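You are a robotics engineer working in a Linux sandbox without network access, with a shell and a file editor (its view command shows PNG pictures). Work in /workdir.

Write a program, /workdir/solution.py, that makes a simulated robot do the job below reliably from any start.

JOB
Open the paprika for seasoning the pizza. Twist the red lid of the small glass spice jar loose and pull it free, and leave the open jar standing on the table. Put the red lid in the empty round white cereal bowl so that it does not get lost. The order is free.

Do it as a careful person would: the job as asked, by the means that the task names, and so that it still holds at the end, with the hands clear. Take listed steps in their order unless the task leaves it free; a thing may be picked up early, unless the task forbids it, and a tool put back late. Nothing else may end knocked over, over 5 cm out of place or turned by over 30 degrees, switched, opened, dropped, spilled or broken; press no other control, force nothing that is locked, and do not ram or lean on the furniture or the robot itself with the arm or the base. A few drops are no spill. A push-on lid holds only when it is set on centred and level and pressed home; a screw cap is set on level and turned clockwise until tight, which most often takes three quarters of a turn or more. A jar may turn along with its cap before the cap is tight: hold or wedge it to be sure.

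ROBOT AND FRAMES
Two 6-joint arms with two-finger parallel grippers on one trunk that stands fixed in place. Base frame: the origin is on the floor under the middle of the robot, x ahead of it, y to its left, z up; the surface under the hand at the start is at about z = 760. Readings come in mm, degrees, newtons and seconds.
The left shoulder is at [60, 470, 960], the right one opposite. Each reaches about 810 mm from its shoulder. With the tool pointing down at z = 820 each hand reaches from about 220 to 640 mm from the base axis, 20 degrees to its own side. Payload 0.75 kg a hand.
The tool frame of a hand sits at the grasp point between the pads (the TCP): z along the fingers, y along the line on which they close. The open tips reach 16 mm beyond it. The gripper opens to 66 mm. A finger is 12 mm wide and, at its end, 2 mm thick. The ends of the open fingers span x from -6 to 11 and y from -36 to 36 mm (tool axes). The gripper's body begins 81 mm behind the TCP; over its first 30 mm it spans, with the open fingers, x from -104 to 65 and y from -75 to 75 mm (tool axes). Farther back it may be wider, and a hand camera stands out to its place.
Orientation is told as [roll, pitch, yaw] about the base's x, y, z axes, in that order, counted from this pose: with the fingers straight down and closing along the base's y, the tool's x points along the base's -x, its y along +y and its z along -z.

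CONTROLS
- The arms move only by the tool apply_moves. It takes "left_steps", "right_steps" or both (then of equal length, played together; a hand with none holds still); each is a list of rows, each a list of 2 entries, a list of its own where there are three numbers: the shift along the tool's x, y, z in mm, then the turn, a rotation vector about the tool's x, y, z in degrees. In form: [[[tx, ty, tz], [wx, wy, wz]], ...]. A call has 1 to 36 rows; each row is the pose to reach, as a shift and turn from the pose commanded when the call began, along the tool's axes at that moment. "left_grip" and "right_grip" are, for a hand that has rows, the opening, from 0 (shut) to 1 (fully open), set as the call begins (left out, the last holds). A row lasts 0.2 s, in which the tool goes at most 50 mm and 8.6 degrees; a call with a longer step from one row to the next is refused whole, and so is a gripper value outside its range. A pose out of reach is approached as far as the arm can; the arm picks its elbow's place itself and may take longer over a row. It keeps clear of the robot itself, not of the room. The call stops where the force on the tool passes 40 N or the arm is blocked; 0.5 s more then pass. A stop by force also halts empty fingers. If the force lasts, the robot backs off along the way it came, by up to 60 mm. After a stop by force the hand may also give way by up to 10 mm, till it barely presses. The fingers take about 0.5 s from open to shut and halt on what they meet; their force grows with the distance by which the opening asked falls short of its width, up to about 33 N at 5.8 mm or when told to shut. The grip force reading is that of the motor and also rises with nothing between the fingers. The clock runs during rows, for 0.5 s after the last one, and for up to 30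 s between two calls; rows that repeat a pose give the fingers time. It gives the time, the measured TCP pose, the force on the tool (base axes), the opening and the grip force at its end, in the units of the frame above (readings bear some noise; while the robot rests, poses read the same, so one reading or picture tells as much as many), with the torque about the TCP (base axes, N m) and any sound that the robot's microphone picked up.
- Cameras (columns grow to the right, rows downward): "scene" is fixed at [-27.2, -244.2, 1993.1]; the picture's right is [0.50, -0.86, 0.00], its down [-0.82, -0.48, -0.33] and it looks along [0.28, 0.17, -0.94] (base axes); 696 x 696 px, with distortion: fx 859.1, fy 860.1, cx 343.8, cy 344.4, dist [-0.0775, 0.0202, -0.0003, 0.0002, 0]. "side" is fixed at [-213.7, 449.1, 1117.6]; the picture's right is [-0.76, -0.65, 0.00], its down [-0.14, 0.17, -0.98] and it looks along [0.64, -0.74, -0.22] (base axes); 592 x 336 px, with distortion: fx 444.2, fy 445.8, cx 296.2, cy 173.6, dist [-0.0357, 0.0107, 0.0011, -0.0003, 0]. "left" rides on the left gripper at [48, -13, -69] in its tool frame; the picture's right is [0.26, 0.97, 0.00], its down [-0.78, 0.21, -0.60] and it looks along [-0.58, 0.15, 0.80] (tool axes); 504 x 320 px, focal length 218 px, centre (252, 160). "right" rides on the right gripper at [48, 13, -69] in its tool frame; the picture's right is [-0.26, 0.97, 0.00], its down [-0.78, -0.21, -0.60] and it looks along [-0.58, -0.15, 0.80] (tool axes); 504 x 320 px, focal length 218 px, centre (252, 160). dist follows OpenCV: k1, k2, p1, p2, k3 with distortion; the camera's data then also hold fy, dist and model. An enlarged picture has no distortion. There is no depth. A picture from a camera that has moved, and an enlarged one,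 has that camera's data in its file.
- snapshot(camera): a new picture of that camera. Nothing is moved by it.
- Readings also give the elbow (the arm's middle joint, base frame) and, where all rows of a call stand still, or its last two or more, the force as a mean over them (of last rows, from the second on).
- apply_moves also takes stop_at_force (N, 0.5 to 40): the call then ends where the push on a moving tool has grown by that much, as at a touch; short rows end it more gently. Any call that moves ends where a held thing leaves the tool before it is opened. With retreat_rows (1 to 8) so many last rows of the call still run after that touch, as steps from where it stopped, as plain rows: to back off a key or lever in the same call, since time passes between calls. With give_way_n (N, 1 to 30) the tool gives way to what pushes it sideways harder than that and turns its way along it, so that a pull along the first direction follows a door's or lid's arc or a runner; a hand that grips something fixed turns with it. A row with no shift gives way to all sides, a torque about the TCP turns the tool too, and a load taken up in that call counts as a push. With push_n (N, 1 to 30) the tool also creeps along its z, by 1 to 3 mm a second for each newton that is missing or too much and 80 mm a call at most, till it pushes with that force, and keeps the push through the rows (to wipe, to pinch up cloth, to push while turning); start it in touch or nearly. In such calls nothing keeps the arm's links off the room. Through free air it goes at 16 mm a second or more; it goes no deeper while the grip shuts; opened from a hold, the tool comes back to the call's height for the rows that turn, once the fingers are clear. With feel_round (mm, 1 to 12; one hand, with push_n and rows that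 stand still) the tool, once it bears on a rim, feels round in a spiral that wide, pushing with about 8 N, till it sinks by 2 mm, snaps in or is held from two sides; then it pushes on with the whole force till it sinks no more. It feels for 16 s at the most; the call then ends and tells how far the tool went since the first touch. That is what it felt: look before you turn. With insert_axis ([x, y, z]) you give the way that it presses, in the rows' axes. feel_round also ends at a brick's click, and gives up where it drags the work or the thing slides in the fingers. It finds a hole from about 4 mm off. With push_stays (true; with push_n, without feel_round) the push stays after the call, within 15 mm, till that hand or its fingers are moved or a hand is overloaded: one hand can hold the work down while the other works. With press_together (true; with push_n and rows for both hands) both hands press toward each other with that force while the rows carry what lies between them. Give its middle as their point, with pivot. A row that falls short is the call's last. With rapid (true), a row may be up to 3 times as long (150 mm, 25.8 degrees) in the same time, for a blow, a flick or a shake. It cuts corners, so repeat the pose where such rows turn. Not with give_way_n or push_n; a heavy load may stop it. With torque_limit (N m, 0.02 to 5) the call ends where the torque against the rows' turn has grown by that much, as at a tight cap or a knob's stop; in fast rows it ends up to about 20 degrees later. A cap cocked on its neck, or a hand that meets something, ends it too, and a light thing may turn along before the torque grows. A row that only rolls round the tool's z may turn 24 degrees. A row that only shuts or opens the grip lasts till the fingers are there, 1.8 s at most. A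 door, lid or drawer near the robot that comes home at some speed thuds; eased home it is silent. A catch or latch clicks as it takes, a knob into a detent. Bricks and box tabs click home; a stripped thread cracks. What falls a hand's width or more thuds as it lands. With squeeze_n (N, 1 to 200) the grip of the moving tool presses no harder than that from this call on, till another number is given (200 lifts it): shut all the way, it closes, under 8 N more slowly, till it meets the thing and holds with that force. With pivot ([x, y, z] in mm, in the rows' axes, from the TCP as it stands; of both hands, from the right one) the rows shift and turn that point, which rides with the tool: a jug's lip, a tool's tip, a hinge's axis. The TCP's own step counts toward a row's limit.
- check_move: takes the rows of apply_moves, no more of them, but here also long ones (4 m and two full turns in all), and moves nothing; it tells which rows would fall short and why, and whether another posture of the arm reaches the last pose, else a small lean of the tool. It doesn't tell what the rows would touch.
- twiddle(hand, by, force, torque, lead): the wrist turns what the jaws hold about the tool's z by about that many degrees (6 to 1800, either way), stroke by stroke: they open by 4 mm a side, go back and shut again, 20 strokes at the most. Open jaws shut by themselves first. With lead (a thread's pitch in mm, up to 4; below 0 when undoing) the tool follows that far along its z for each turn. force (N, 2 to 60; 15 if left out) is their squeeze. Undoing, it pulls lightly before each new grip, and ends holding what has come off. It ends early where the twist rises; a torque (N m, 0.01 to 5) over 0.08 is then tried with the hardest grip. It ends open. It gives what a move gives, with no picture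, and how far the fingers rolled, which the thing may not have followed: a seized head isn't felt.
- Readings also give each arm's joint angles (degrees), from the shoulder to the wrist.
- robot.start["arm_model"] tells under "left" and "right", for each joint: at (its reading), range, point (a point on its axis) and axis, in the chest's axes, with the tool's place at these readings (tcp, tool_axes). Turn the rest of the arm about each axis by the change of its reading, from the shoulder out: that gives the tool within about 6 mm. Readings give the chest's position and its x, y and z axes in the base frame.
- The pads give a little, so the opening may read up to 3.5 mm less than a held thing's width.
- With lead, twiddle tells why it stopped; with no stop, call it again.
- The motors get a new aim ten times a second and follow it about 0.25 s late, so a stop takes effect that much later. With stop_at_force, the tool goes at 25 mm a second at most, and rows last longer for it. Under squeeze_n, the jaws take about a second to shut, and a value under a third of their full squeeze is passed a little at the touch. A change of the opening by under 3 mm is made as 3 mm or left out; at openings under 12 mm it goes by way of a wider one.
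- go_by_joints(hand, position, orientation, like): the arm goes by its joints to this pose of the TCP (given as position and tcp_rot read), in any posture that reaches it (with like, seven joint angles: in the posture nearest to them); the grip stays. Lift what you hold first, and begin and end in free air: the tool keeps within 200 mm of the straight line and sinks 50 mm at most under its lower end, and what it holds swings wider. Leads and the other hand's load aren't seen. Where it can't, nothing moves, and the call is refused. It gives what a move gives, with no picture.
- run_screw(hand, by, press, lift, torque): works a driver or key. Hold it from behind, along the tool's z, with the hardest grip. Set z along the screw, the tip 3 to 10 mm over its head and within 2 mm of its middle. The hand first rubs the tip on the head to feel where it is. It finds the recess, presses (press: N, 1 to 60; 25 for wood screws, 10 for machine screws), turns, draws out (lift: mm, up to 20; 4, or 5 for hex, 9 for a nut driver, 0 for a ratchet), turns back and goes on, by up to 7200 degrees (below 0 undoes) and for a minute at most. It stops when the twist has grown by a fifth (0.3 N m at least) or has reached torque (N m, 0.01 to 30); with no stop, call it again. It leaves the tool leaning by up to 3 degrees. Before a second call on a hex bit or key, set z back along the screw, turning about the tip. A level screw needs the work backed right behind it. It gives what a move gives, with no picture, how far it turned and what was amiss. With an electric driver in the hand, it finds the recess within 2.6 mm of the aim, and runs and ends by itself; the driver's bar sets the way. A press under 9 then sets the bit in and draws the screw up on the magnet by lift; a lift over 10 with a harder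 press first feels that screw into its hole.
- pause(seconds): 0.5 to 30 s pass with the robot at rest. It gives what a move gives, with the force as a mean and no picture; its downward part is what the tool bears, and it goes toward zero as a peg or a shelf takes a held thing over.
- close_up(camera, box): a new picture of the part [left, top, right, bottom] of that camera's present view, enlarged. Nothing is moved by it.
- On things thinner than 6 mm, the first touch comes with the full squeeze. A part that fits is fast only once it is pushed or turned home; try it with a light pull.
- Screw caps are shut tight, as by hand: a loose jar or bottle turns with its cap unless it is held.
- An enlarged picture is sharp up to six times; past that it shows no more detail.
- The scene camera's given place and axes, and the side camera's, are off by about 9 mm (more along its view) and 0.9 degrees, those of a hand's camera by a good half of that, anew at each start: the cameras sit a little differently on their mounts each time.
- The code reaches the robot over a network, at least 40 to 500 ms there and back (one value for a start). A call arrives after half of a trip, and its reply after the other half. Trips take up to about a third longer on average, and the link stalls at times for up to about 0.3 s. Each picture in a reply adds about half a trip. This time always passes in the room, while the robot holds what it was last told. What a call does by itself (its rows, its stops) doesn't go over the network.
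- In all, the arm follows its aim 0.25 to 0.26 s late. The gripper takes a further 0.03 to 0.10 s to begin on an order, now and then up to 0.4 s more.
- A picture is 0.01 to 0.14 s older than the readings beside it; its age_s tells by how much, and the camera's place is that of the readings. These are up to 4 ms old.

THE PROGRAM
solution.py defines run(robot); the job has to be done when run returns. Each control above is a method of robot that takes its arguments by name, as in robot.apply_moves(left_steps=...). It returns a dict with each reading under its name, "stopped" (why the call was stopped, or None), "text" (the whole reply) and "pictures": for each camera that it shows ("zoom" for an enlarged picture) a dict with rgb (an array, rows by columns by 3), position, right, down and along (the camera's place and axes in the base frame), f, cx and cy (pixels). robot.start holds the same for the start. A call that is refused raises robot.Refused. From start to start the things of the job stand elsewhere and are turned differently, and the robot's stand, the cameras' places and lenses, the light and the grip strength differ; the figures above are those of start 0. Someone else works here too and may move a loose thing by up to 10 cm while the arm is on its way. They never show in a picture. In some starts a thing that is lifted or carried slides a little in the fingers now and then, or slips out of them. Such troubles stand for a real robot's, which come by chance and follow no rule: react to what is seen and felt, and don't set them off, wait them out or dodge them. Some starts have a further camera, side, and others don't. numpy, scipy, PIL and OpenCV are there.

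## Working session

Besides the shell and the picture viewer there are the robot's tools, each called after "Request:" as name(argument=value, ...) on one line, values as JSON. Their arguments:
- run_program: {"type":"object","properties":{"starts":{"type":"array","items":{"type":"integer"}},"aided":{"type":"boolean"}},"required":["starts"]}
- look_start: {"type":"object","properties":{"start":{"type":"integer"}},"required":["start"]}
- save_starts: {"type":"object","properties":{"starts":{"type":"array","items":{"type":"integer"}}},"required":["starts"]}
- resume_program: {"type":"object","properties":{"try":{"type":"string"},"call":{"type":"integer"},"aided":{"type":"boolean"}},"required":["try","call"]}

Start 0 reads:
time: 0.0
left_position: [277.1, 87.1, 1074.2]
left_tcp_rot: [0.7, 0.3, 0.0]
left_ft_force: [-0.2, -0.3, 0.0]
left_moment: [0.07, 0.02, -0.03]
left_finger_gap: 66.0
left_gripper_force: 0.0
left_joint angles: [60.5, 17.4, 0.0, 63.9, 0.0, 99.5, 60.4]
left_elbow: [132.0, 343.0, 1228.1]
right_position: [327.4, -134.7, 1014.1]
right_tcp_rot: [-0.5, 0.4, 0.1]
right_ft_force: [-0.2, -0.1, 0.1]
right_moment: [0.03, 0.0, -0.01]
right_finger_gap: 66.0
right_gripper_force: 0.1
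right_joint angles: [51.4, 14.4, 0.0, 79.9, 0.1, 86.4, 51.3]
right_elbow: [142.1, -367.0, 1236.0]
chest position: [0.1, -0.1, 959.9]
chest axes: [[1.0, 0.0, 0.0], [0.0, 1.0, 0.0], [0.0, 0.0, 1.0]]
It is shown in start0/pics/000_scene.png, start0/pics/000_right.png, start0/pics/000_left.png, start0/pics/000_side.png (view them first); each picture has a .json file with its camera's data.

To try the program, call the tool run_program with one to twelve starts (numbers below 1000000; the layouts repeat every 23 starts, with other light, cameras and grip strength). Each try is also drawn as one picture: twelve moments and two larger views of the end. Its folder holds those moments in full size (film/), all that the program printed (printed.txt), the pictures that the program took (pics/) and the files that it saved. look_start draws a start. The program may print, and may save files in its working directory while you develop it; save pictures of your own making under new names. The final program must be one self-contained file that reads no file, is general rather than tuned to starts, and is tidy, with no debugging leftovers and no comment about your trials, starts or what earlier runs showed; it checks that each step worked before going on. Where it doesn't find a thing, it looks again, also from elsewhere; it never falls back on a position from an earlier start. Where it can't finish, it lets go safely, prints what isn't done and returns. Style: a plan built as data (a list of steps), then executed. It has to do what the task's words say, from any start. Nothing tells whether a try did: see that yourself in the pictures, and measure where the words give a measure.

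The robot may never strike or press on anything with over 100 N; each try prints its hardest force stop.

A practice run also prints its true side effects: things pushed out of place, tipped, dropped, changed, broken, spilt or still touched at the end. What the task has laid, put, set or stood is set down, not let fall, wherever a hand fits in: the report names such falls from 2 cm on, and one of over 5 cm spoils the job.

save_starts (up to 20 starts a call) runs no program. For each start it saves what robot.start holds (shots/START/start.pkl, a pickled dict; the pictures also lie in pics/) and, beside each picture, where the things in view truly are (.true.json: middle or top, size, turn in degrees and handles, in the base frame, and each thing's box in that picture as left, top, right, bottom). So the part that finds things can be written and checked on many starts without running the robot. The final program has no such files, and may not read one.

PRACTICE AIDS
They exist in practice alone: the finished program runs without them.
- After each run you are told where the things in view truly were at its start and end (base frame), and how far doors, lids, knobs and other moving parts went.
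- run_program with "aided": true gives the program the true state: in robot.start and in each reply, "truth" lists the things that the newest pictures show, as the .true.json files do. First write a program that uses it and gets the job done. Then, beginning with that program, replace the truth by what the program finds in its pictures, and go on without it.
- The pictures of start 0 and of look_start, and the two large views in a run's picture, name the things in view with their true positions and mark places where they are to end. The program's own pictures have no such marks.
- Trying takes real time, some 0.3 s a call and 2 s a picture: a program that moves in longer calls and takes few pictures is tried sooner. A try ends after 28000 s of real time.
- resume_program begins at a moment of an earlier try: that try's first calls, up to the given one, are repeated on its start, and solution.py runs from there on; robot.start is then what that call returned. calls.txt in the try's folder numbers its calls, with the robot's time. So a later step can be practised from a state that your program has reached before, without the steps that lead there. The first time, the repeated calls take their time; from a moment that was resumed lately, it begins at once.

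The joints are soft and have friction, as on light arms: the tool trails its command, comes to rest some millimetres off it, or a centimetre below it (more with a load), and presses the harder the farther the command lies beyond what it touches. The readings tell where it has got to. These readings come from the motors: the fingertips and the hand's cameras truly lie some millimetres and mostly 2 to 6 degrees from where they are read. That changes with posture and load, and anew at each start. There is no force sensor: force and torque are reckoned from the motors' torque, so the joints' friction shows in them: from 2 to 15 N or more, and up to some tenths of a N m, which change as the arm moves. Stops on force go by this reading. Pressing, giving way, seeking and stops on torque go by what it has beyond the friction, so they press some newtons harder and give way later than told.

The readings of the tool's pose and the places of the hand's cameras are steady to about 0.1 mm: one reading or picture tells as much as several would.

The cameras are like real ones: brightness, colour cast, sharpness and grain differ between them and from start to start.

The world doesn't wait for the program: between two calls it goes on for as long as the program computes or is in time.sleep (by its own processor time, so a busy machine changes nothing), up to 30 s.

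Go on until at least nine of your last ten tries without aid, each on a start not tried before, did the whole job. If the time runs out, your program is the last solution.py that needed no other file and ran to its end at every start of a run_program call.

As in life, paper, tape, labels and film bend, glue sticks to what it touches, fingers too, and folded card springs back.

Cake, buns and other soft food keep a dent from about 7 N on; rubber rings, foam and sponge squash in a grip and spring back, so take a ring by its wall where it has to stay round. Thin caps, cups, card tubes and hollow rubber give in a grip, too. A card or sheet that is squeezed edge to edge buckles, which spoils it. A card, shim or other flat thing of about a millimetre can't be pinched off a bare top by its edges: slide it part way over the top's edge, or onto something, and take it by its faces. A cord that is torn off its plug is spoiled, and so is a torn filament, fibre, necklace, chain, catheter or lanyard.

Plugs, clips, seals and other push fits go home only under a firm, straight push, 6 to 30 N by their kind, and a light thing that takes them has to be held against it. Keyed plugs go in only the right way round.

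```bash
cd /workdir; ls -laR . | head -60; for f in start0/pics/*.json; do echo $f; cat $f; echo; done; nproc; free -g; python3 -c "import cv2, scipy, numpy; print(cv2.__version__, scipy.__version__, numpy.__version__)"
```

```text
.:
total 16
drwxr-xr-x  4 agent agent 4096 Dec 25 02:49 .
drwxr-xr-x 22 root  root  4096 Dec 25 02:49 ..
drwxr-xr-x  2 agent agent 4096 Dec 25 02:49 pics
drwxr-xr-x  3 agent agent 4096 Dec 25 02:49 start0

./pics:
total 8
drwxr-xr-x 2 agent agent 4096 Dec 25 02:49 .
drwxr-xr-x 4 agent agent 4096 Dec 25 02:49 ..

./start0:
total 12
drwxr-xr-x 3 agent agent 4096 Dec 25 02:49 .
drwxr-xr-x 4 agent agent 4096 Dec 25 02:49 ..
drwxr-xr-x 2 agent agent 4096 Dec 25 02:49 pics

./start0/pics:
total 1532
drwxr-xr-x 2 agent agent   4096 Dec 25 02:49 .
drwxr-xr-x 3 agent agent   4096 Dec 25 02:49 ..
-rw-r--r-- 1 agent agent    193 Jan  1  1970 000_left.json
-rw-r--r-- 1 agent agent 237580 Jan  1  1970 000_left.png
-rw-r--r-- 1 agent agent    198 Jan  1  1970 000_right.json
-rw-r--r-- 1 agent agent 227838 Jan  1  1970 000_right.png
-rw-r--r-- 1 agent agent    275 Jan  1  1970 000_scene.json
-rw-r--r-- 1 agent agent 806685 Jan  1  1970 000_scene.png
-rw-r--r-- 1 agent agent    276 Jan  1  1970 000_side.json
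-rw-r--r-- 1 agent agent 264106 Jan  1  1970 000_side.png
start0/pics/000_left.json
{"position": [228.8, 73.1, 1143.3], "right": [-0.256, 0.9666, 0.0161], "down": [0.7803, 0.1967, 0.5936], "along": [0.5706, 0.1646, -0.8046], "f": 217.8, "cx": 252.0, "cy": 160.0, "age_s": 0.03}
start0/pics/000_right.json
{"position": [280.3, -121.7, 1083.9], "right": [0.255, 0.9669, -0.0077], "down": [0.7814, -0.2014, 0.5907], "along": [0.5696, -0.1568, -0.8068], "f": 217.8, "cx": 252.0, "cy": 160.0, "age_s": 0.048}
start0/pics/000_scene.json
{"position": [-27.2, -244.2, 1993.1], "right": [0.5044, -0.8634, 0.0], "down": [-0.8154, -0.4764, -0.3289], "along": [0.284, 0.1659, -0.9444], "f": 859.1, "cx": 343.8, "cy": 344.4, "fy": 860.1, "dist": [-0.0775, 0.0202, -0.0003, 0.0002, 0], "model": "radial", "age_s": 0.037}
start0/pics/000_side.json
{"position": [-213.7, 449.1, 1117.6], "right": [-0.756, -0.6545, 0.0], "down": [-0.1439, 0.1662, -0.9755], "along": [0.6385, -0.7375, -0.2199], "f": 444.2, "cx": 296.2, "cy": 173.6, "fy": 445.8, "dist": [-0.0357, 0.0107, 0.0011, -0.0003, 0], "model": "radial", "age_s": 0.048}
2
               total        used        free      shared  buff/cache   available
Mem:               3           0           3           0           0           3
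Swap:              0           0           0
4.12.0 1.16.1 2.3.5
```

View /workdir/start0/pics/000_scene.png

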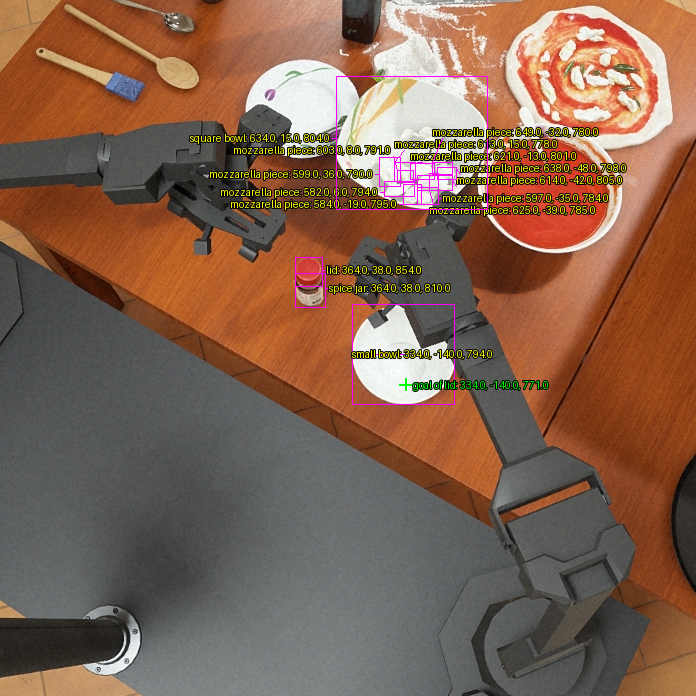

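View /workdir/start0/pics/000_right.png

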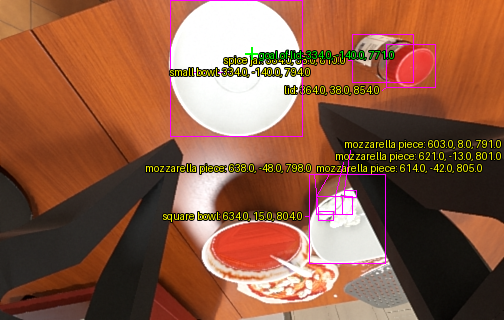

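View /workdir/start0/pics/000_left.png

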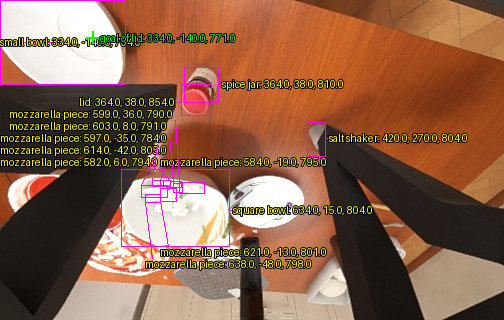

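View /workdir/start0/pics/000_side.png

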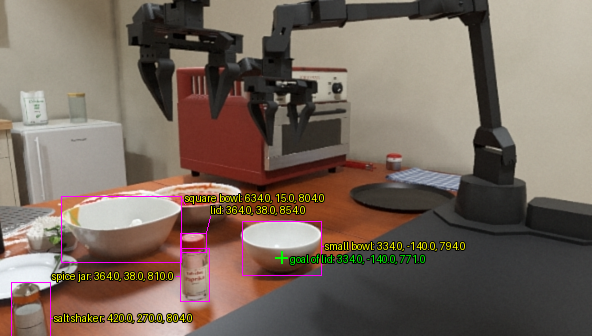

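Request:
save_starts(starts=[0,1,2,3,4,5,6,7,8,9,10,11,12,13,14,15,16,17,18,19])

```text
shots/0: start.pkl, pics/000_scene.true.json, pics/000_right.true.json, pics/000_left.true.json, pics/000_side.true.json
shots/1: start.pkl, pics/000_scene.true.json, pics/000_right.true.json, pics/000_left.true.json, pics/000_side.true.json
shots/2: start.pkl, pics/000_scene.true.json, pics/000_right.true.json, pics/000_left.true.json, pics/000_side.true.json
shots/3: start.pkl, pics/000_scene.true.json, pics/000_right.true.json, pics/000_left.true.json, pics/000_side.true.json
shots/4: start.pkl, pics/000_scene.true.json, pics/000_right.true.json, pics/000_left.true.json, pics/000_side.true.json
shots/5: start.pkl, pics/000_scene.true.json, pics/000_right.true.json, pics/000_left.true.json, pics/000_side.true.json
shots/6: start.pkl, pics/000_scene.true.json, pics/000_right.true.json, pics/000_left.true.json, pics/000_side.true.json
shots/7: start.pkl, pics/000_scene.true.json, pics/000_right.true.json, pics/000_left.true.json, pics/000_side.true.json
shots/8: start.pkl, pics/000_scene.true.json, pics/000_right.true.json, pics/000_left.true.json, pics/000_side.true.json
shots/9: start.pkl, pics/000_scene.true.json, pics/000_right.true.json, pics/000_left.true.json, pics/000_side.true.json
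shots/10: start.pkl, pics/000_scene.true.json, pics/000_right.true.json, pics/000_left.true.json, pics/000_side.true.json
shots/11: start.pkl, pics/000_scene.true.json, pics/000_right.true.json, pics/000_left.true.json, pics/000_side.true.json
shots/12: start.pkl, pics/000_scene.true.json, pics/000_right.true.json, pics/000_left.true.json, pics/000_side.true.json
shots/13: start.pkl, pics/000_scene.true.json, pics/000_right.true.json, pics/000_left.true.json, pics/000_side.true.json
shots/14: start.pkl, pics/000_scene.true.json, pics/000_right.true.json, pics/000_left.true.json, pics/000_side.true.json
shots/15: start.pkl, pics/000_scene.true.json, pics/000_right.true.json, pics/000_left.true.json, pics/000_side.true.json
shots/16: start.pkl, pics/000_scene.true.json, pics/000_right.true.json, pics/000_left.true.json, pics/000_side.true.json
shots/17: start.pkl, pics/000_scene.true.json, pics/000_right.true.json, pics/000_left.true.json, pics/000_side.true.json
shots/18: start.pkl, pics/000_scene.true.json, pics/000_right.true.json, pics/000_left.true.json, pics/000_side.true.json
shots/19: start.pkl, pics/000_scene.true.json, pics/000_right.true.json, pics/000_left.true.json, pics/000_side.true.json
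```

Request:
save_starts(starts=[20,21,22,23,24,25,26,27,28,29,30,31,32,33,34,35,36,37,38,39])

```text
shots/20: start.pkl, pics/000_scene.true.json, pics/000_right.true.json, pics/000_left.true.json, pics/000_side.true.json
shots/21: start.pkl, pics/000_scene.true.json, pics/000_right.true.json, pics/000_left.true.json, pics/000_side.true.json
shots/22: start.pkl, pics/000_scene.true.json, pics/000_right.true.json, pics/000_left.true.json, pics/000_side.true.json
shots/23: start.pkl, pics/000_scene.true.json, pics/000_right.true.json, pics/000_left.true.json, pics/000_side.true.json
shots/24: start.pkl, pics/000_scene.true.json, pics/000_right.true.json, pics/000_left.true.json, pics/000_side.true.json
shots/25: start.pkl, pics/000_scene.true.json, pics/000_right.true.json, pics/000_left.true.json, pics/000_side.true.json
shots/26: start.pkl, pics/000_scene.true.json, pics/000_right.true.json, pics/000_left.true.json, pics/000_side.true.json
shots/27: start.pkl, pics/000_scene.true.json, pics/000_right.true.json, pics/000_left.true.json, pics/000_side.true.json
shots/28: start.pkl, pics/000_scene.true.json, pics/000_right.true.json, pics/000_left.true.json, pics/000_side.true.json
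shots/29: start.pkl, pics/000_scene.true.json, pics/000_right.true.json, pics/000_left.true.json, pics/000_side.true.json
shots/30: start.pkl, pics/000_scene.true.json, pics/000_right.true.json, pics/000_left.true.json, pics/000_side.true.json
shots/31: start.pkl, pics/000_scene.true.json, pics/000_right.true.json, pics/000_left.true.json, pics/000_side.true.json
shots/32: start.pkl, pics/000_scene.true.json, pics/000_right.true.json, pics/000_left.true.json, pics/000_side.true.json
shots/33: start.pkl, pics/000_scene.true.json, pics/000_right.true.json, pics/000_left.true.json, pics/000_side.true.json
shots/34: start.pkl, pics/000_scene.true.json, pics/000_right.true.json, pics/000_left.true.json, pics/000_side.true.json
shots/35: start.pkl, pics/000_scene.true.json, pics/000_right.true.json, pics/000_left.true.json, pics/000_side.true.json
shots/36: start.pkl, pics/000_scene.true.json, pics/000_right.true.json, pics/000_left.true.json, pics/000_side.true.json
shots/37: start.pkl, pics/000_scene.true.json, pics/000_right.true.json, pics/000_left.true.json, pics/000_side.true.json
shots/38: start.pkl, pics/000_scene.true.json, pics/000_right.true.json, pics/000_left.true.json, pics/000_side.true.json
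shots/39: start.pkl, pics/000_scene.true.json, pics/000_right.true.json, pics/000_left.true.json, pics/000_side.true.json
```

```bash
cd /workdir; ls shots/0 shots/0/pics; cat shots/0/pics/000_scene.true.json; echo; python3 -c "
import pickle, pprint
s=pickle.load(open('shots/0/start.pkl','rb'))
for k,v in s.items():
    if k=='pictures':
        for c,p in v.items(): print(c,{a:(b.shape if a=='rgb' else b) for a,b in p.items()})
    else: print(k, ':', end=' '); pprint.pprint(v,width=160)
"
```

```text
shots/0:
pics
start.pkl

shots/0/pics:
000_left.json
000_left.png
000_left.true.json
000_right.json
000_right.png
000_right.true.json
000_scene.json
000_scene.png
000_scene.true.json
000_side.json
000_side.png
000_side.true.json
{"time_s": 0.0, "things": [{"name": "spice jar", "centre": [364.0, 38.0, 810.0], "size": [43.0, 43.0, 100.0], "yaw": -125.0, "tilt": 0, "foot_top_z": [760.0, 860.0], "box": [295, 273, 325, 307]}, {"name": "lid", "centre": [364.0, 38.0, 854.0], "size": [39.0, 39.0, 18.0], "yaw": -125.0, "tilt": 0, "foot_top_z": [845.0, 863.0], "box": [295, 257, 322, 286]}, {"name": "small bowl", "centre": [334.0, -140.0, 794.0], "size": [150.0, 148.0, 68.0], "yaw": 64.0, "tilt": 0, "foot_top_z": [760.0, 828.0], "box": [352, 304, 454, 404]}, {"name": "mozzarella piece", "centre": [584.0, -19.0, 795.0], "size": [27.0, 41.0, 15.0], "yaw": -87.0, "tilt": 38, "foot_top_z": [780.0, 809.0], "box": [403, 184, 421, 204]}, {"name": "salt shaker", "centre": [420.0, 270.0, 804.0], "size": [42.0, 42.0, 88.0], "yaw": -90.0, "tilt": 0, "foot_top_z": [760.0, 848.0]}, {"name": "mozzarella piece", "centre": [582.0, 6.0, 794.0], "size": [36.0, 41.0, 14.0], "yaw": -80.0, "tilt": 34, "foot_top_z": [773.0, 815.0], "box": [384, 181, 414, 196]}, {"name": "mozzarella piece", "centre": [614.0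, -42.0, 805.0], "size": [52.0, 31.0, 17.0], "yaw": -89.0, "tilt": 23, "foot_top_z": [785.0, 825.0], "box": [417, 175, 452, 190]}, {"name": "mozzarella piece", "centre": [597.0, -35.0, 784.0], "size": [33.0, 41.0, 16.0], "yaw": -98.0, "tilt": 39, "foot_top_z": [765.0, 804.0], "box": [417, 187, 438, 204]}, {"name": "mozzarella piece", "centre": [621.0, -13.0, 801.0], "size": [34.0, 29.0, 19.0], "yaw": -56.0, "tilt": 79, "foot_top_z": [777.0, 825.0], "box": [410, 163, 434, 179]}, {"name": "mozzarella piece", "centre": [603.0, 8.0, 791.0], "size": [32.0, 16.0, 16.0], "yaw": -92.0, "tilt": 21, "foot_top_z": [779.0, 803.0], "box": [397, 170, 413, 182]}, {"name": "mozzarella piece", "centre": [638.0, -48.0, 798.0], "size": [33.0, 24.0, 13.0], "yaw": -91.0, "tilt": 17, "foot_top_z": [787.0, 809.0], "box": [437, 167, 456, 179]}, {"name": "mozzarella piece", "centre": [625.0, -39.0, 785.0], "size": [33.0, 24.0, 21.0], "yaw": -95.0, "tilt": 42, "foot_top_z": [764.0, 806.0], "box": [429, 173, 438, 190]}, {"name": "mozzarella piece", "centre": [599.0, 36.0, 790.0], "size": [61.0, 49.0, 19.0], "yaw": -100.0, "tilt": 61, "foot_top_z": [752.0, 827.0], "box": [379, 157, 400, 186]}, {"name": "mozzarella piece", "centre": [613.0, 15.0, 778.0], "size": [47.0, 21.0, 21.0], "yaw": -104.0, "tilt": 71, "foot_top_z": [757.0, 798.0], "box": [394, 162, 415, 181]}, {"name": "square bowl", "centre": [634.0, 15.0, 804.0], "size": [216.0, 216.0, 88.0], "yaw": -90.0, "tilt": 0, "foot_top_z": [760.0, 848.0], "box": [336, 76, 487, 209]}, {"name": "mozzarella piece", "centre": [649.0, -32.0, 780.0], "size": [42.0, 32.0, 18.0], "yaw": -87.0, "tilt": 32, "foot_top_z": [759.0, 802.0], "box": [432, 162, 452, 174]}]}
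stopped : None
text : ('time: 0.0\n'
 'left_position: [277.1, 87.1, 1074.2]\n'
 'left_tcp_rot: [0.7, 0.3, 0.0]\n'
 'left_ft_force: [-0.2, -0.3, 0.0]\n'
 'left_moment: [0.07, 0.02, -0.03]\n'
 'left_finger_gap: 66.0\n'
 'left_gripper_force: 0.0\n'
 'left_joint angles: [60.5, 17.4, 0.0, 63.9, 0.0, 99.5, 60.4]\n'
 'left_elbow: [132.0, 343.0, 1228.1]\n'
 'right_position: [327.4, -134.7, 1014.1]\n'
 'right_tcp_rot: [-0.5, 0.4, 0.1]\n'
 'right_ft_force: [-0.2, -0.1, 0.1]\n'
 'right_moment: [0.03, 0.0, -0.01]\n'
 'right_finger_gap: 66.0\n'
 'right_gripper_force: 0.1\n'
 'right_joint angles: [51.4, 14.4, 0.0, 79.9, 0.1, 86.4, 51.3]\n'
 'right_elbow: [142.1, -367.0, 1236.0]\n'
 'chest position: [0.1, -0.1, 959.9]\n'
 'chest axes: [[1.0, 0.0, 0.0], [0.0, 1.0, 0.0], [0.0, 0.0, 1.0]]')
time : 0.0
left_position : [277.1, 87.1, 1074.2]
left_tcp_rot : [0.7, 0.3, 0.0]
left_ft_force : [-0.2, -0.3, 0.0]
left_moment : [0.07, 0.02, -0.03]
left_finger_gap : 66.0
left_gripper_force : 0.0
left_joint angles : [60.5, 17.4, 0.0, 63.9, 0.0, 99.5, 60.4]
left_elbow : [132.0, 343.0, 1228.1]
right_position : [327.4, -134.7, 1014.1]
right_tcp_rot : [-0.5, 0.4, 0.1]
right_ft_force : [-0.2, -0.1, 0.1]
right_moment : [0.03, 0.0, -0.01]
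right_finger_gap : 66.0
right_gripper_force : 0.1
right_joint angles : [51.4, 14.4, 0.0, 79.9, 0.1, 86.4, 51.3]
right_elbow : [142.1, -367.0, 1236.0]
chest position : [0.1, -0.1, 959.9]
chest axes : [[1.0, 0.0, 0.0], [0.0, 1.0, 0.0], [0.0, 0.0, 1.0]]
scene {'position': array([ -27.2, -244.2, 1993.1]), 'right': array([ 0.5044, -0.8634,  0.    ]), 'down': array([-0.8154, -0.4764, -0.3289]), 'along': array([ 0.284 ,  0.1659, -0.9444]), 'f': 859.1, 'cx': 343.8, 'cy': 344.4, 'fy': 860.1, 'dist': array([-0.0775,  0.0202, -0.0003,  0.0002,  0.    ]), 'model': 'radial', 'age_s': 0.037, 'rgb': (696, 696, 3)}
right {'position': array([ 280.3, -121.7, 1083.9]), 'right': array([ 0.255 ,  0.9669, -0.0077]), 'down': array([ 0.7814, -0.2014,  0.5907]), 'along': array([ 0.5696, -0.1568, -0.8068]), 'f': 217.8, 'cx': 252.0, 'cy': 160.0, 'age_s': 0.048, 'rgb': (320, 504, 3)}
left {'position': array([ 228.8,   73.1, 1143.3]), 'right': array([-0.256 ,  0.9666,  0.0161]), 'down': array([0.7803, 0.1967, 0.5936]), 'along': array([ 0.5706,  0.1646, -0.8046]), 'f': 217.8, 'cx': 252.0, 'cy': 160.0, 'age_s': 0.03, 'rgb': (320, 504, 3)}
side {'position': array([-213.7,  449.1, 1117.6]), 'right': array([-0.756 , -0.6545,  0.    ]), 'down': array([-0.1439,  0.1662, -0.9755]), 'along': array([ 0.6385, -0.7375, -0.2199]), 'f': 444.2, 'cx': 296.2, 'cy': 173.6, 'fy': 445.8, 'dist': array([-0.0357,  0.0107,  0.0011, -0.0003,  0.    ]), 'model': 'radial', 'age_s': 0.048, 'rgb': (336, 592, 3)}
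arm_model : {'left': {'at': [60.46, 17.4, 0.0, 63.87, 0.0, 99.53, 60.42],
          'axis': [[0.0, 0.0, -1.0],
                   [0.87, 0.493, 0.0],
                   [0.0, 0.0, 0.0],
                   [0.87, 0.493, 0.0],
                   [-0.4873, 0.8599, -0.1518],
                   [0.87, 0.493, 0.0],
                   [0.0069, -0.0122, 0.9999]],
          'point': [[60.0, 470.0, -48.0],
                    [60.0, 470.0, 0.0],
                    [60.0, 470.0, 0.0],
                    [132.2, 342.5, 268.5],
                    [229.7, 170.5, 298.8],
                    [278.4, 84.5, 314.0],
                    [277.7, 85.8, 209.3]],
          'range': [[-175.0, 175.0], [-104.0, 70.0], [0.0, 0.0], [2.0, 178.0], [-175.0, 175.0], [-105.0, 126.0], [-175.0, 175.0]],
          'slides': [False, False, False, False, False, False, False],
          'tcp': [277.1, 87.0, 114.3],
          'tool_axes': [[-1.0, -0.0001, 0.0061], [0.0, 0.9999, 0.0122], [-0.0061, 0.0122, -0.9999]]},
 'right': {'at': [51.42, 14.35, 0.0, 79.88, 0.09, 86.42, 51.31],
           'axis': [[0.0, 0.0, 1.0],
                    [-0.7817, 0.6236, 0.0],
                    [0.0, 0.0, 0.0],
                    [-0.7817, 0.6236, 0.0],
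                    [0.6219, 0.7796, -0.0739],
                    [-0.7816, 0.6237, 0.0015],
                    [-0.0083, -0.0081, -0.9999]],
           'point': [[60.0, -470.0, -48.1],
                     [60.0, -470.0, 0.0],
                     [60.0, -470.0, 0.0],
                     [142.4, -366.8, 275.9],
                     [266.7, -210.9, 261.1],
                     [328.9, -132.9, 253.7],
                     [328.1, -133.7, 149.0]],
           'range': [[-175.0, 175.0], [-104.0, 70.0], [0.0, 0.0], [2.0, 178.0], [-175.0, 175.0], [-105.0, 126.0], [-175.0, 175.0]],
           'slides': [False, False, False, False, False, False, False],
           'tcp': [327.4, -134.5, 54.0],
           'tool_axes': [[-1.0, -0.001, 0.0076], [-0.001, 1.0, -0.0081], [-0.0076, -0.0081, -0.9999]]}}
```

```bash
cd /workdir; cat > tbl.py <<'E'
import pickle, json, glob, sys
import numpy as np
for s in range(40):
    st=pickle.load(open(f'shots/{s}/start.pkl','rb'))
    th={}
    for f in glob.glob(f'shots/{s}/pics/*.true.json'):
        for t in json.load(open(f))['things']:
            if 'mozz' not in t['name']: th[t['name']]=t
    print(s, ' | '.join(f"{n}: {[int(x) for x in th[n]['centre']]} {[int(x) for x in th[n]['size']] if n in ('spice jar','small bowl','lid') else ''}" for n in sorted(th)), '| L',st['left_position'],'R',st['right_position'], list(st['pictures']), st['chest position'])
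E
python3 tbl.py
python3 - <<'E'
from PIL import Image
for k in range(2):
    W=Image.new('RGB',(4*464,3*464))
    for i in range(12):
        im=Image.open(f'/workdir/shots/{k*12+i}/pics/000_scene.png').resize((464,464))
        W.paste(im,((i%4)*464,(i//4)*464))
    W.save(f'/tmp/m{k}.png')
E
```

```text
0 lid: [364, 38, 854] [39, 39, 18] | salt shaker: [420, 270, 804]  | small bowl: [334, -140, 794] [150, 148, 68] | spice jar: [364, 38, 810] [43, 43, 100] | square bowl: [634, 15, 804]  | L [277.1, 87.1, 1074.2] R [327.4, -134.7, 1014.1] ['scene', 'right', 'left', 'side'] [0.1, -0.1, 959.9]
1 lid: [338, 48, 854] [39, 39, 18] | salt shaker: [420, 170, 804]  | small bowl: [388, -327, 794] [150, 148, 68] | spice jar: [338, 48, 810] [43, 43, 100] | square bowl: [634, -85, 804]  | L [282.4, 67.2, 1073.3] R [338.9, -245.8, 1093.9] ['scene', 'right', 'left', 'side'] [-0.1, 0.0, 959.9]
2 lid: [425, 87, 854] [39, 39, 18] | salt shaker: [470, 220, 804]  | small bowl: [409, -172, 794] [150, 148, 68] | spice jar: [425, 87, 810] [43, 43, 100] | L [325.4, 140.0, 1014.4] R [324.4, -142.3, 1014.5] ['scene', 'right', 'left', 'side'] [-0.1, 0.1, 960.1]
3 lid: [499, 116, 854] [39, 39, 18] | salt shaker: [420, 170, 804]  | small bowl: [408, -110, 794] [150, 148, 68] | spice jar: [499, 116, 810] [43, 43, 100] | square bowl: [634, -85, 804]  | L [301.4, 186.9, 1119.2] R [329.9, -128.6, 1013.3] ['scene', 'right', 'left', 'side'] [-0.1, 0.1, 959.9]
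4 lid: [445, 135, 854] [39, 39, 18] | salt shaker: [470, 320, 804]  | small bowl: [502, -164, 794] [150, 148, 68] | spice jar: [445, 135, 810] [43, 43, 100] | L [308.1, 176.0, 1108.2] R [274.7, -92.5, 1082.9] ['scene', 'right', 'left', 'side'] [-0.1, -0.0, 960.0]
5 lid: [325, 29, 854] [39, 39, 18] | salt shaker: [420, 270, 804]  | small bowl: [384, -121, 794] [150, 148, 68] | spice jar: [325, 29, 810] [43, 43, 100] | L [320.1, 151.7, 1014.7] R [329.9, -128.3, 1013.5] ['scene', 'right', 'left', 'side'] [0.1, -0.0, 960.0]
6 lid: [490, 134, 854] [39, 39, 18] | salt shaker: [420, 220, 804]  | small bowl: [350, -36, 794] [150, 148, 68] | spice jar: [490, 134, 810] [43, 43, 100] | L [302.2, 185.2, 1099.3] R [342.5, -89.3, 1013.4] ['scene', 'right', 'left', 'side'] [-0.1, -0.0, 960.0]
7 lid: [441, 136, 854] [39, 39, 18] | salt shaker: [420, 370, 804]  | small bowl: [383, -55, 794] [150, 148, 68] | spice jar: [441, 136, 810] [43, 43, 100] | square bowl: [634, 115, 804]  | L [361.7, 209.4, 1056.2] R [283.1, -64.1, 1086.5] ['scene', 'right', 'left', 'side'] [0.1, -0.0, 959.9]
8 lid: [379, 111, 854] [39, 39, 18] | salt shaker: [470, 270, 804]  | small bowl: [345, -29, 794] [150, 148, 68] | spice jar: [379, 111, 810] [43, 43, 100] | L [294.2, 198.2, 1109.5] R [284.3, -56.4, 1044.0] ['scene', 'right', 'left', 'side'] [0.1, 0.1, 960.2]
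9 lid: [324, 37, 854] [39, 39, 18] | salt shaker: [420, 220, 804]  | small bowl: [350, -113, 794] [150, 148, 68] | spice jar: [324, 37, 810] [43, 43, 100] | L [274.5, 94.9, 1081.1] R [377.6, -180.5, 1014.4] ['scene', 'right', 'left', 'side'] [0.1, 0.2, 960.1]
10 lid: [371, 96, 854] [39, 39, 18] | salt shaker: [420, 170, 804]  | small bowl: [342, -140, 794] [150, 148, 68] | spice jar: [371, 96, 810] [43, 43, 100] | square bowl: [634, -85, 804]  | L [309.0, 174.2, 1094.7] R [277.6, -83.0, 1057.7] ['scene', 'right', 'left', 'side'] [-0.1, -0.1, 960.0]
11 flowered plate: [636, 218, 769]  | lid: [458, 32, 854] [39, 39, 18] | salt shaker: [420, 270, 804]  | small bowl: [322, -125, 794] [150, 148, 68] | spice jar: [458, 32, 810] [43, 43, 100] | square bowl: [634, 15, 804]  | L [374.7, 186.0, 1014.0] R [311.7, -169.1, 1060.0] ['scene', 'right', 'left', 'side'] [-0.1, -0.1, 960.0]
12 lid: [432, 111, 854] [39, 39, 18] | salt shaker: [470, 270, 804]  | small bowl: [470, -129, 794] [150, 148, 68] | spice jar: [432, 111, 810] [43, 43, 100] | L [312.9, 166.1, 1054.2] R [342.2, -89.9, 1012.4] ['scene', 'right', 'left', 'side'] [-0.1, -0.1, 959.7]
13 lid: [418, 96, 854] [39, 39, 18] | salt shaker: [520, 270, 804]  | small bowl: [440, -60, 794] [150, 148, 68] | spice jar: [418, 96, 810] [43, 43, 100] | L [309.0, 173.3, 1115.5] R [345.5, -78.1, 1012.4] ['scene', 'right', 'left', 'side'] [-0.1, 0.1, 960.0]
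14 basil sprig: [726, 184, 794]  | flowered plate: [686, 267, 769]  | lid: [372, 146, 854] [39, 39, 18] | pastry brush: [570, 630, 766]  | salt shaker: [470, 320, 804]  | small bowl: [513, -163, 794] [150, 148, 68] | spice jar: [372, 146, 810] [43, 43, 100] | wooden spoon: [650, 600, 768]  | L [417.1, 321.2, 1043.8] R [284.4, -57.6, 1069.3] ['scene', 'right', 'left', 'side'] [-0.0, -0.0, 960.0]
15 lid: [452, 153, 854] [39, 39, 18] | salt shaker: [420, 220, 804]  | small bowl: [370, -105, 794] [150, 148, 68] | spice jar: [452, 153, 810] [43, 43, 100] | L [286.1, 209.3, 1115.3] R [279.3, -77.7, 1076.5] ['scene', 'right', 'left', 'side'] [-0.2, 0.1, 959.9]
16 lid: [477, 172, 854] [39, 39, 18] | salt shaker: [470, 320, 804]  | small bowl: [393, -120, 794] [150, 148, 68] | spice jar: [477, 172, 810] [43, 43, 100] | L [278.8, 219.4, 1130.5] R [352.5, -33.6, 1012.0] ['scene', 'right', 'left', 'side'] [-0.1, 0.1, 960.2]
17 lid: [488, -35, 854] [39, 39, 18] | salt shaker: [470, 270, 804]  | small bowl: [352, -45, 794] [150, 148, 68] | spice jar: [488, -35, 810] [43, 43, 100] | L [283.1, 63.6, 1077.5] R [326.4, -137.1, 1050.2] ['scene', 'right', 'left', 'side'] [0.1, 0.0, 959.9]
18 lid: [421, 64, 854] [39, 39, 18] | salt shaker: [520, 170, 804]  | small bowl: [500, -255, 794] [150, 148, 68] | spice jar: [421, 64, 810] [43, 43, 100] | L [265.6, 117.7, 1070.8] R [311.8, -168.5, 1107.5] ['scene', 'right', 'left', 'side'] [-0.1, 0.0, 960.1]
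19 lid: [385, 113, 854] [39, 39, 18] | salt shaker: [470, 220, 804]  | small bowl: [384, -129, 794] [150, 148, 68] | spice jar: [385, 113, 810] [43, 43, 100] | L [317.9, 156.3, 1077.4] R [282.5, -65.3, 1083.2] ['scene', 'right', 'left', 'side'] [0.1, 0.1, 960.0]
20 flowered plate: [686, 268, 769]  | lid: [363, 103, 854] [39, 39, 18] | salt shaker: [470, 320, 804]  | small bowl: [433, -157, 794] [150, 148, 68] | spice jar: [363, 103, 810] [43, 43, 100] | square bowl: [684, 65, 804]  | L [394.4, 224.4, 1015.0] R [345.0, -79.9, 1012.8] ['scene', 'right', 'left', 'side'] [-0.2, 0.3, 960.0]
21 lid: [367, 84, 854] [39, 39, 18] | salt shaker: [470, 270, 804]  | small bowl: [437, -97, 794] [150, 148, 68] | spice jar: [367, 84, 810] [43, 43, 100] | L [315.7, 161.4, 1046.0] R [281.2, -70.6, 1064.1] ['scene', 'right', 'left', 'side'] [0.1, -0.1, 960.1]
22 lid: [487, 172, 854] [39, 39, 18] | salt shaker: [420, 220, 804]  | small bowl: [353, -31, 794] [150, 148, 68] | spice jar: [487, 172, 810] [43, 43, 100] | square bowl: [634, -35, 804]  | L [296.7, 194.0, 1135.7] R [351.1, -41.2, 1012.0] ['scene', 'right', 'left', 'side'] [-0.0, 0.0, 960.0]
23 lid: [364, 38, 854] [39, 39, 18] | salt shaker: [420, 270, 804]  | sauce bowl: [682, -203, 796]  | small bowl: [334, -140, 794] [150, 148, 68] | spice jar: [364, 38, 810] [43, 43, 100] | L [315.1, 162.5, 1070.2] R [370.4, -194.2, 1014.3] ['scene', 'right', 'left', 'side'] [0.1, 0.1, 960.1]
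24 flowered plate: [636, 117, 769]  | lid: [338, 48, 854] [39, 39, 18] | salt shaker: [420, 170, 804]  | small bowl: [388, -327, 794] [150, 148, 68] | spice jar: [338, 48, 810] [43, 43, 100] | square bowl: [634, -85, 804]  | L [348.6, 61.9, 1012.8] R [313.6, -164.8, 1042.4] ['scene', 'right', 'left', 'side'] [0.0, 0.0, 960.1]
25 flowered plate: [686, 167, 769]  | lid: [425, 87, 854] [39, 39, 18] | salt shaker: [470, 220, 804]  | small bowl: [409, -172, 794] [150, 148, 68] | spice jar: [425, 87, 810] [43, 43, 100] | L [373.5, 189.0, 1014.6] R [342.5, -89.8, 1036.9] ['scene', 'right', 'left', 'side'] [0.2, 0.0, 960.0]
26 flowered plate: [636, 117, 769]  | lid: [499, 116, 854] [39, 39, 18] | salt shaker: [420, 170, 804]  | small bowl: [408, -110, 794] [150, 148, 68] | spice jar: [499, 116, 810] [43, 43, 100] | L [313.1, 166.5, 1043.2] R [272.2, -100.2, 1061.1] ['scene', 'right', 'left', 'side'] [0.0, -0.1, 960.0]
27 lid: [445, 135, 854] [39, 39, 18] | salt shaker: [470, 320, 804]  | small bowl: [502, -164, 794] [150, 148, 68] | spice jar: [445, 135, 810] [43, 43, 100] | L [290.3, 204.3, 1144.1] R [335.9, -111.8, 1013.8] ['scene', 'right', 'left', 'side'] [-0.0, 0.1, 959.9]
28 lid: [325, 29, 854] [39, 39, 18] | salt shaker: [420, 270, 804]  | sauce bowl: [682, -203, 796]  | small bowl: [384, -121, 794] [150, 148, 68] | spice jar: [325, 29, 810] [43, 43, 100] | square bowl: [634, 15, 804]  | L [264.1, 120.5, 1100.3] R [328.5, -131.9, 1050.4] ['scene', 'right', 'left', 'side'] [-0.0, 0.0, 960.0]
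29 lid: [490, 134, 854] [39, 39, 18] | salt shaker: [420, 220, 804]  | small bowl: [350, -36, 794] [150, 148, 68] | spice jar: [490, 134, 810] [43, 43, 100] | square bowl: [634, -35, 804]  | L [347.5, 233.7, 1067.4] R [346.7, -70.4, 1012.8] ['scene', 'right', 'left', 'side'] [-0.1, -0.1, 959.9]
30 lid: [441, 136, 854] [39, 39, 18] | salt shaker: [420, 370, 804]  | sauce bowl: [682, -103, 796]  | small bowl: [383, -55, 794] [150, 148, 68] | spice jar: [441, 136, 810] [43, 43, 100] | L [280.9, 215.8, 1135.5] R [343.1, -85.7, 1013.3] ['scene', 'right', 'left', 'side'] [-0.1, 0.0, 959.9]
31 lid: [379, 111, 854] [39, 39, 18] | salt shaker: [470, 270, 804]  | small bowl: [345, -29, 794] [150, 148, 68] | spice jar: [379, 111, 810] [43, 43, 100] | L [348.6, 231.8, 1069.8] R [284.5, -53.9, 1048.7] ['scene', 'right', 'left', 'side'] [0.1, -0.2, 959.9]
32 flowered plate: [636, 167, 769]  | lid: [324, 37, 854] [39, 39, 18] | salt shaker: [420, 220, 804]  | small bowl: [350, -113, 794] [150, 148, 68] | spice jar: [324, 37, 810] [43, 43, 100] | square bowl: [634, -35, 804]  | L [337.0, 109.1, 1013.7] R [313.7, -165.4, 1060.7] ['scene', 'right', 'left', 'side'] [-0.1, 0.1, 960.1]
33 basil sprig: [676, 34, 794]  | flowered plate: [636, 117, 769]  | lid: [371, 96, 854] [39, 39, 18] | pastry brush: [520, 480, 766]  | salt shaker: [420, 170, 804]  | small bowl: [342, -140, 794] [150, 148, 68] | spice jar: [371, 96, 810] [43, 43, 100] | L [376.4, 183.3, 1013.6] R [278.9, -78.1, 1050.4] ['scene', 'right', 'left', 'side'] [-0.1, -0.0, 959.9]
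34 lid: [458, 32, 854] [39, 39, 18] | salt shaker: [420, 270, 804]  | small bowl: [322, -125, 794] [150, 148, 68] | spice jar: [458, 32, 810] [43, 43, 100] | square bowl: [634, 15, 804]  | L [338.3, 104.1, 1012.7] R [316.9, -158.9, 1080.0] ['scene', 'right', 'left', 'side'] [0.0, 0.1, 960.0]
35 lid: [432, 111, 854] [39, 39, 18] | salt shaker: [470, 270, 804]  | small bowl: [470, -129, 794] [150, 148, 68] | spice jar: [432, 111, 810] [43, 43, 100] | L [300.4, 188.2, 1092.3] R [335.1, -114.0, 1051.2] ['scene', 'right', 'left', 'side'] [-0.0, 0.1, 960.0]
36 flowered plate: [736, 218, 769]  | lid: [418, 96, 854] [39, 39, 18] | salt shaker: [520, 270, 804]  | small bowl: [440, -60, 794] [150, 148, 68] | spice jar: [418, 96, 810] [43, 43, 100] | L [367.6, 198.8, 1013.5] R [346.4, -72.1, 1012.3] ['scene', 'right', 'left', 'side'] [0.0, 0.1, 960.0]
37 lid: [372, 146, 854] [39, 39, 18] | salt shaker: [470, 320, 804]  | small bowl: [513, -163, 794] [150, 148, 68] | spice jar: [372, 146, 810] [43, 43, 100] | L [306.8, 175.9, 1067.2] R [347.5, -68.6, 1013.0] ['scene', 'right', 'left', 'side'] [-0.0, 0.1, 960.0]
38 lid: [452, 153, 854] [39, 39, 18] | salt shaker: [420, 220, 804]  | small bowl: [370, -105, 794] [150, 148, 68] | spice jar: [452, 153, 810] [43, 43, 100] | L [330.0, 256.7, 1038.8] R [342.1, -89.6, 1013.0] ['scene', 'right', 'left', 'side'] [0.1, -0.0, 960.0]
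39 lid: [477, 172, 854] [39, 39, 18] | salt shaker: [470, 320, 804]  | small bowl: [393, -120, 794] [150, 148, 68] | spice jar: [477, 172, 810] [43, 43, 100] | square bowl: [684, 65, 804]  | L [287.8, 207.7, 1138.5] R [350.7, -48.4, 1011.9] ['scene', 'right', 'left', 'side'] [-0.1, -0.0, 959.8]
```

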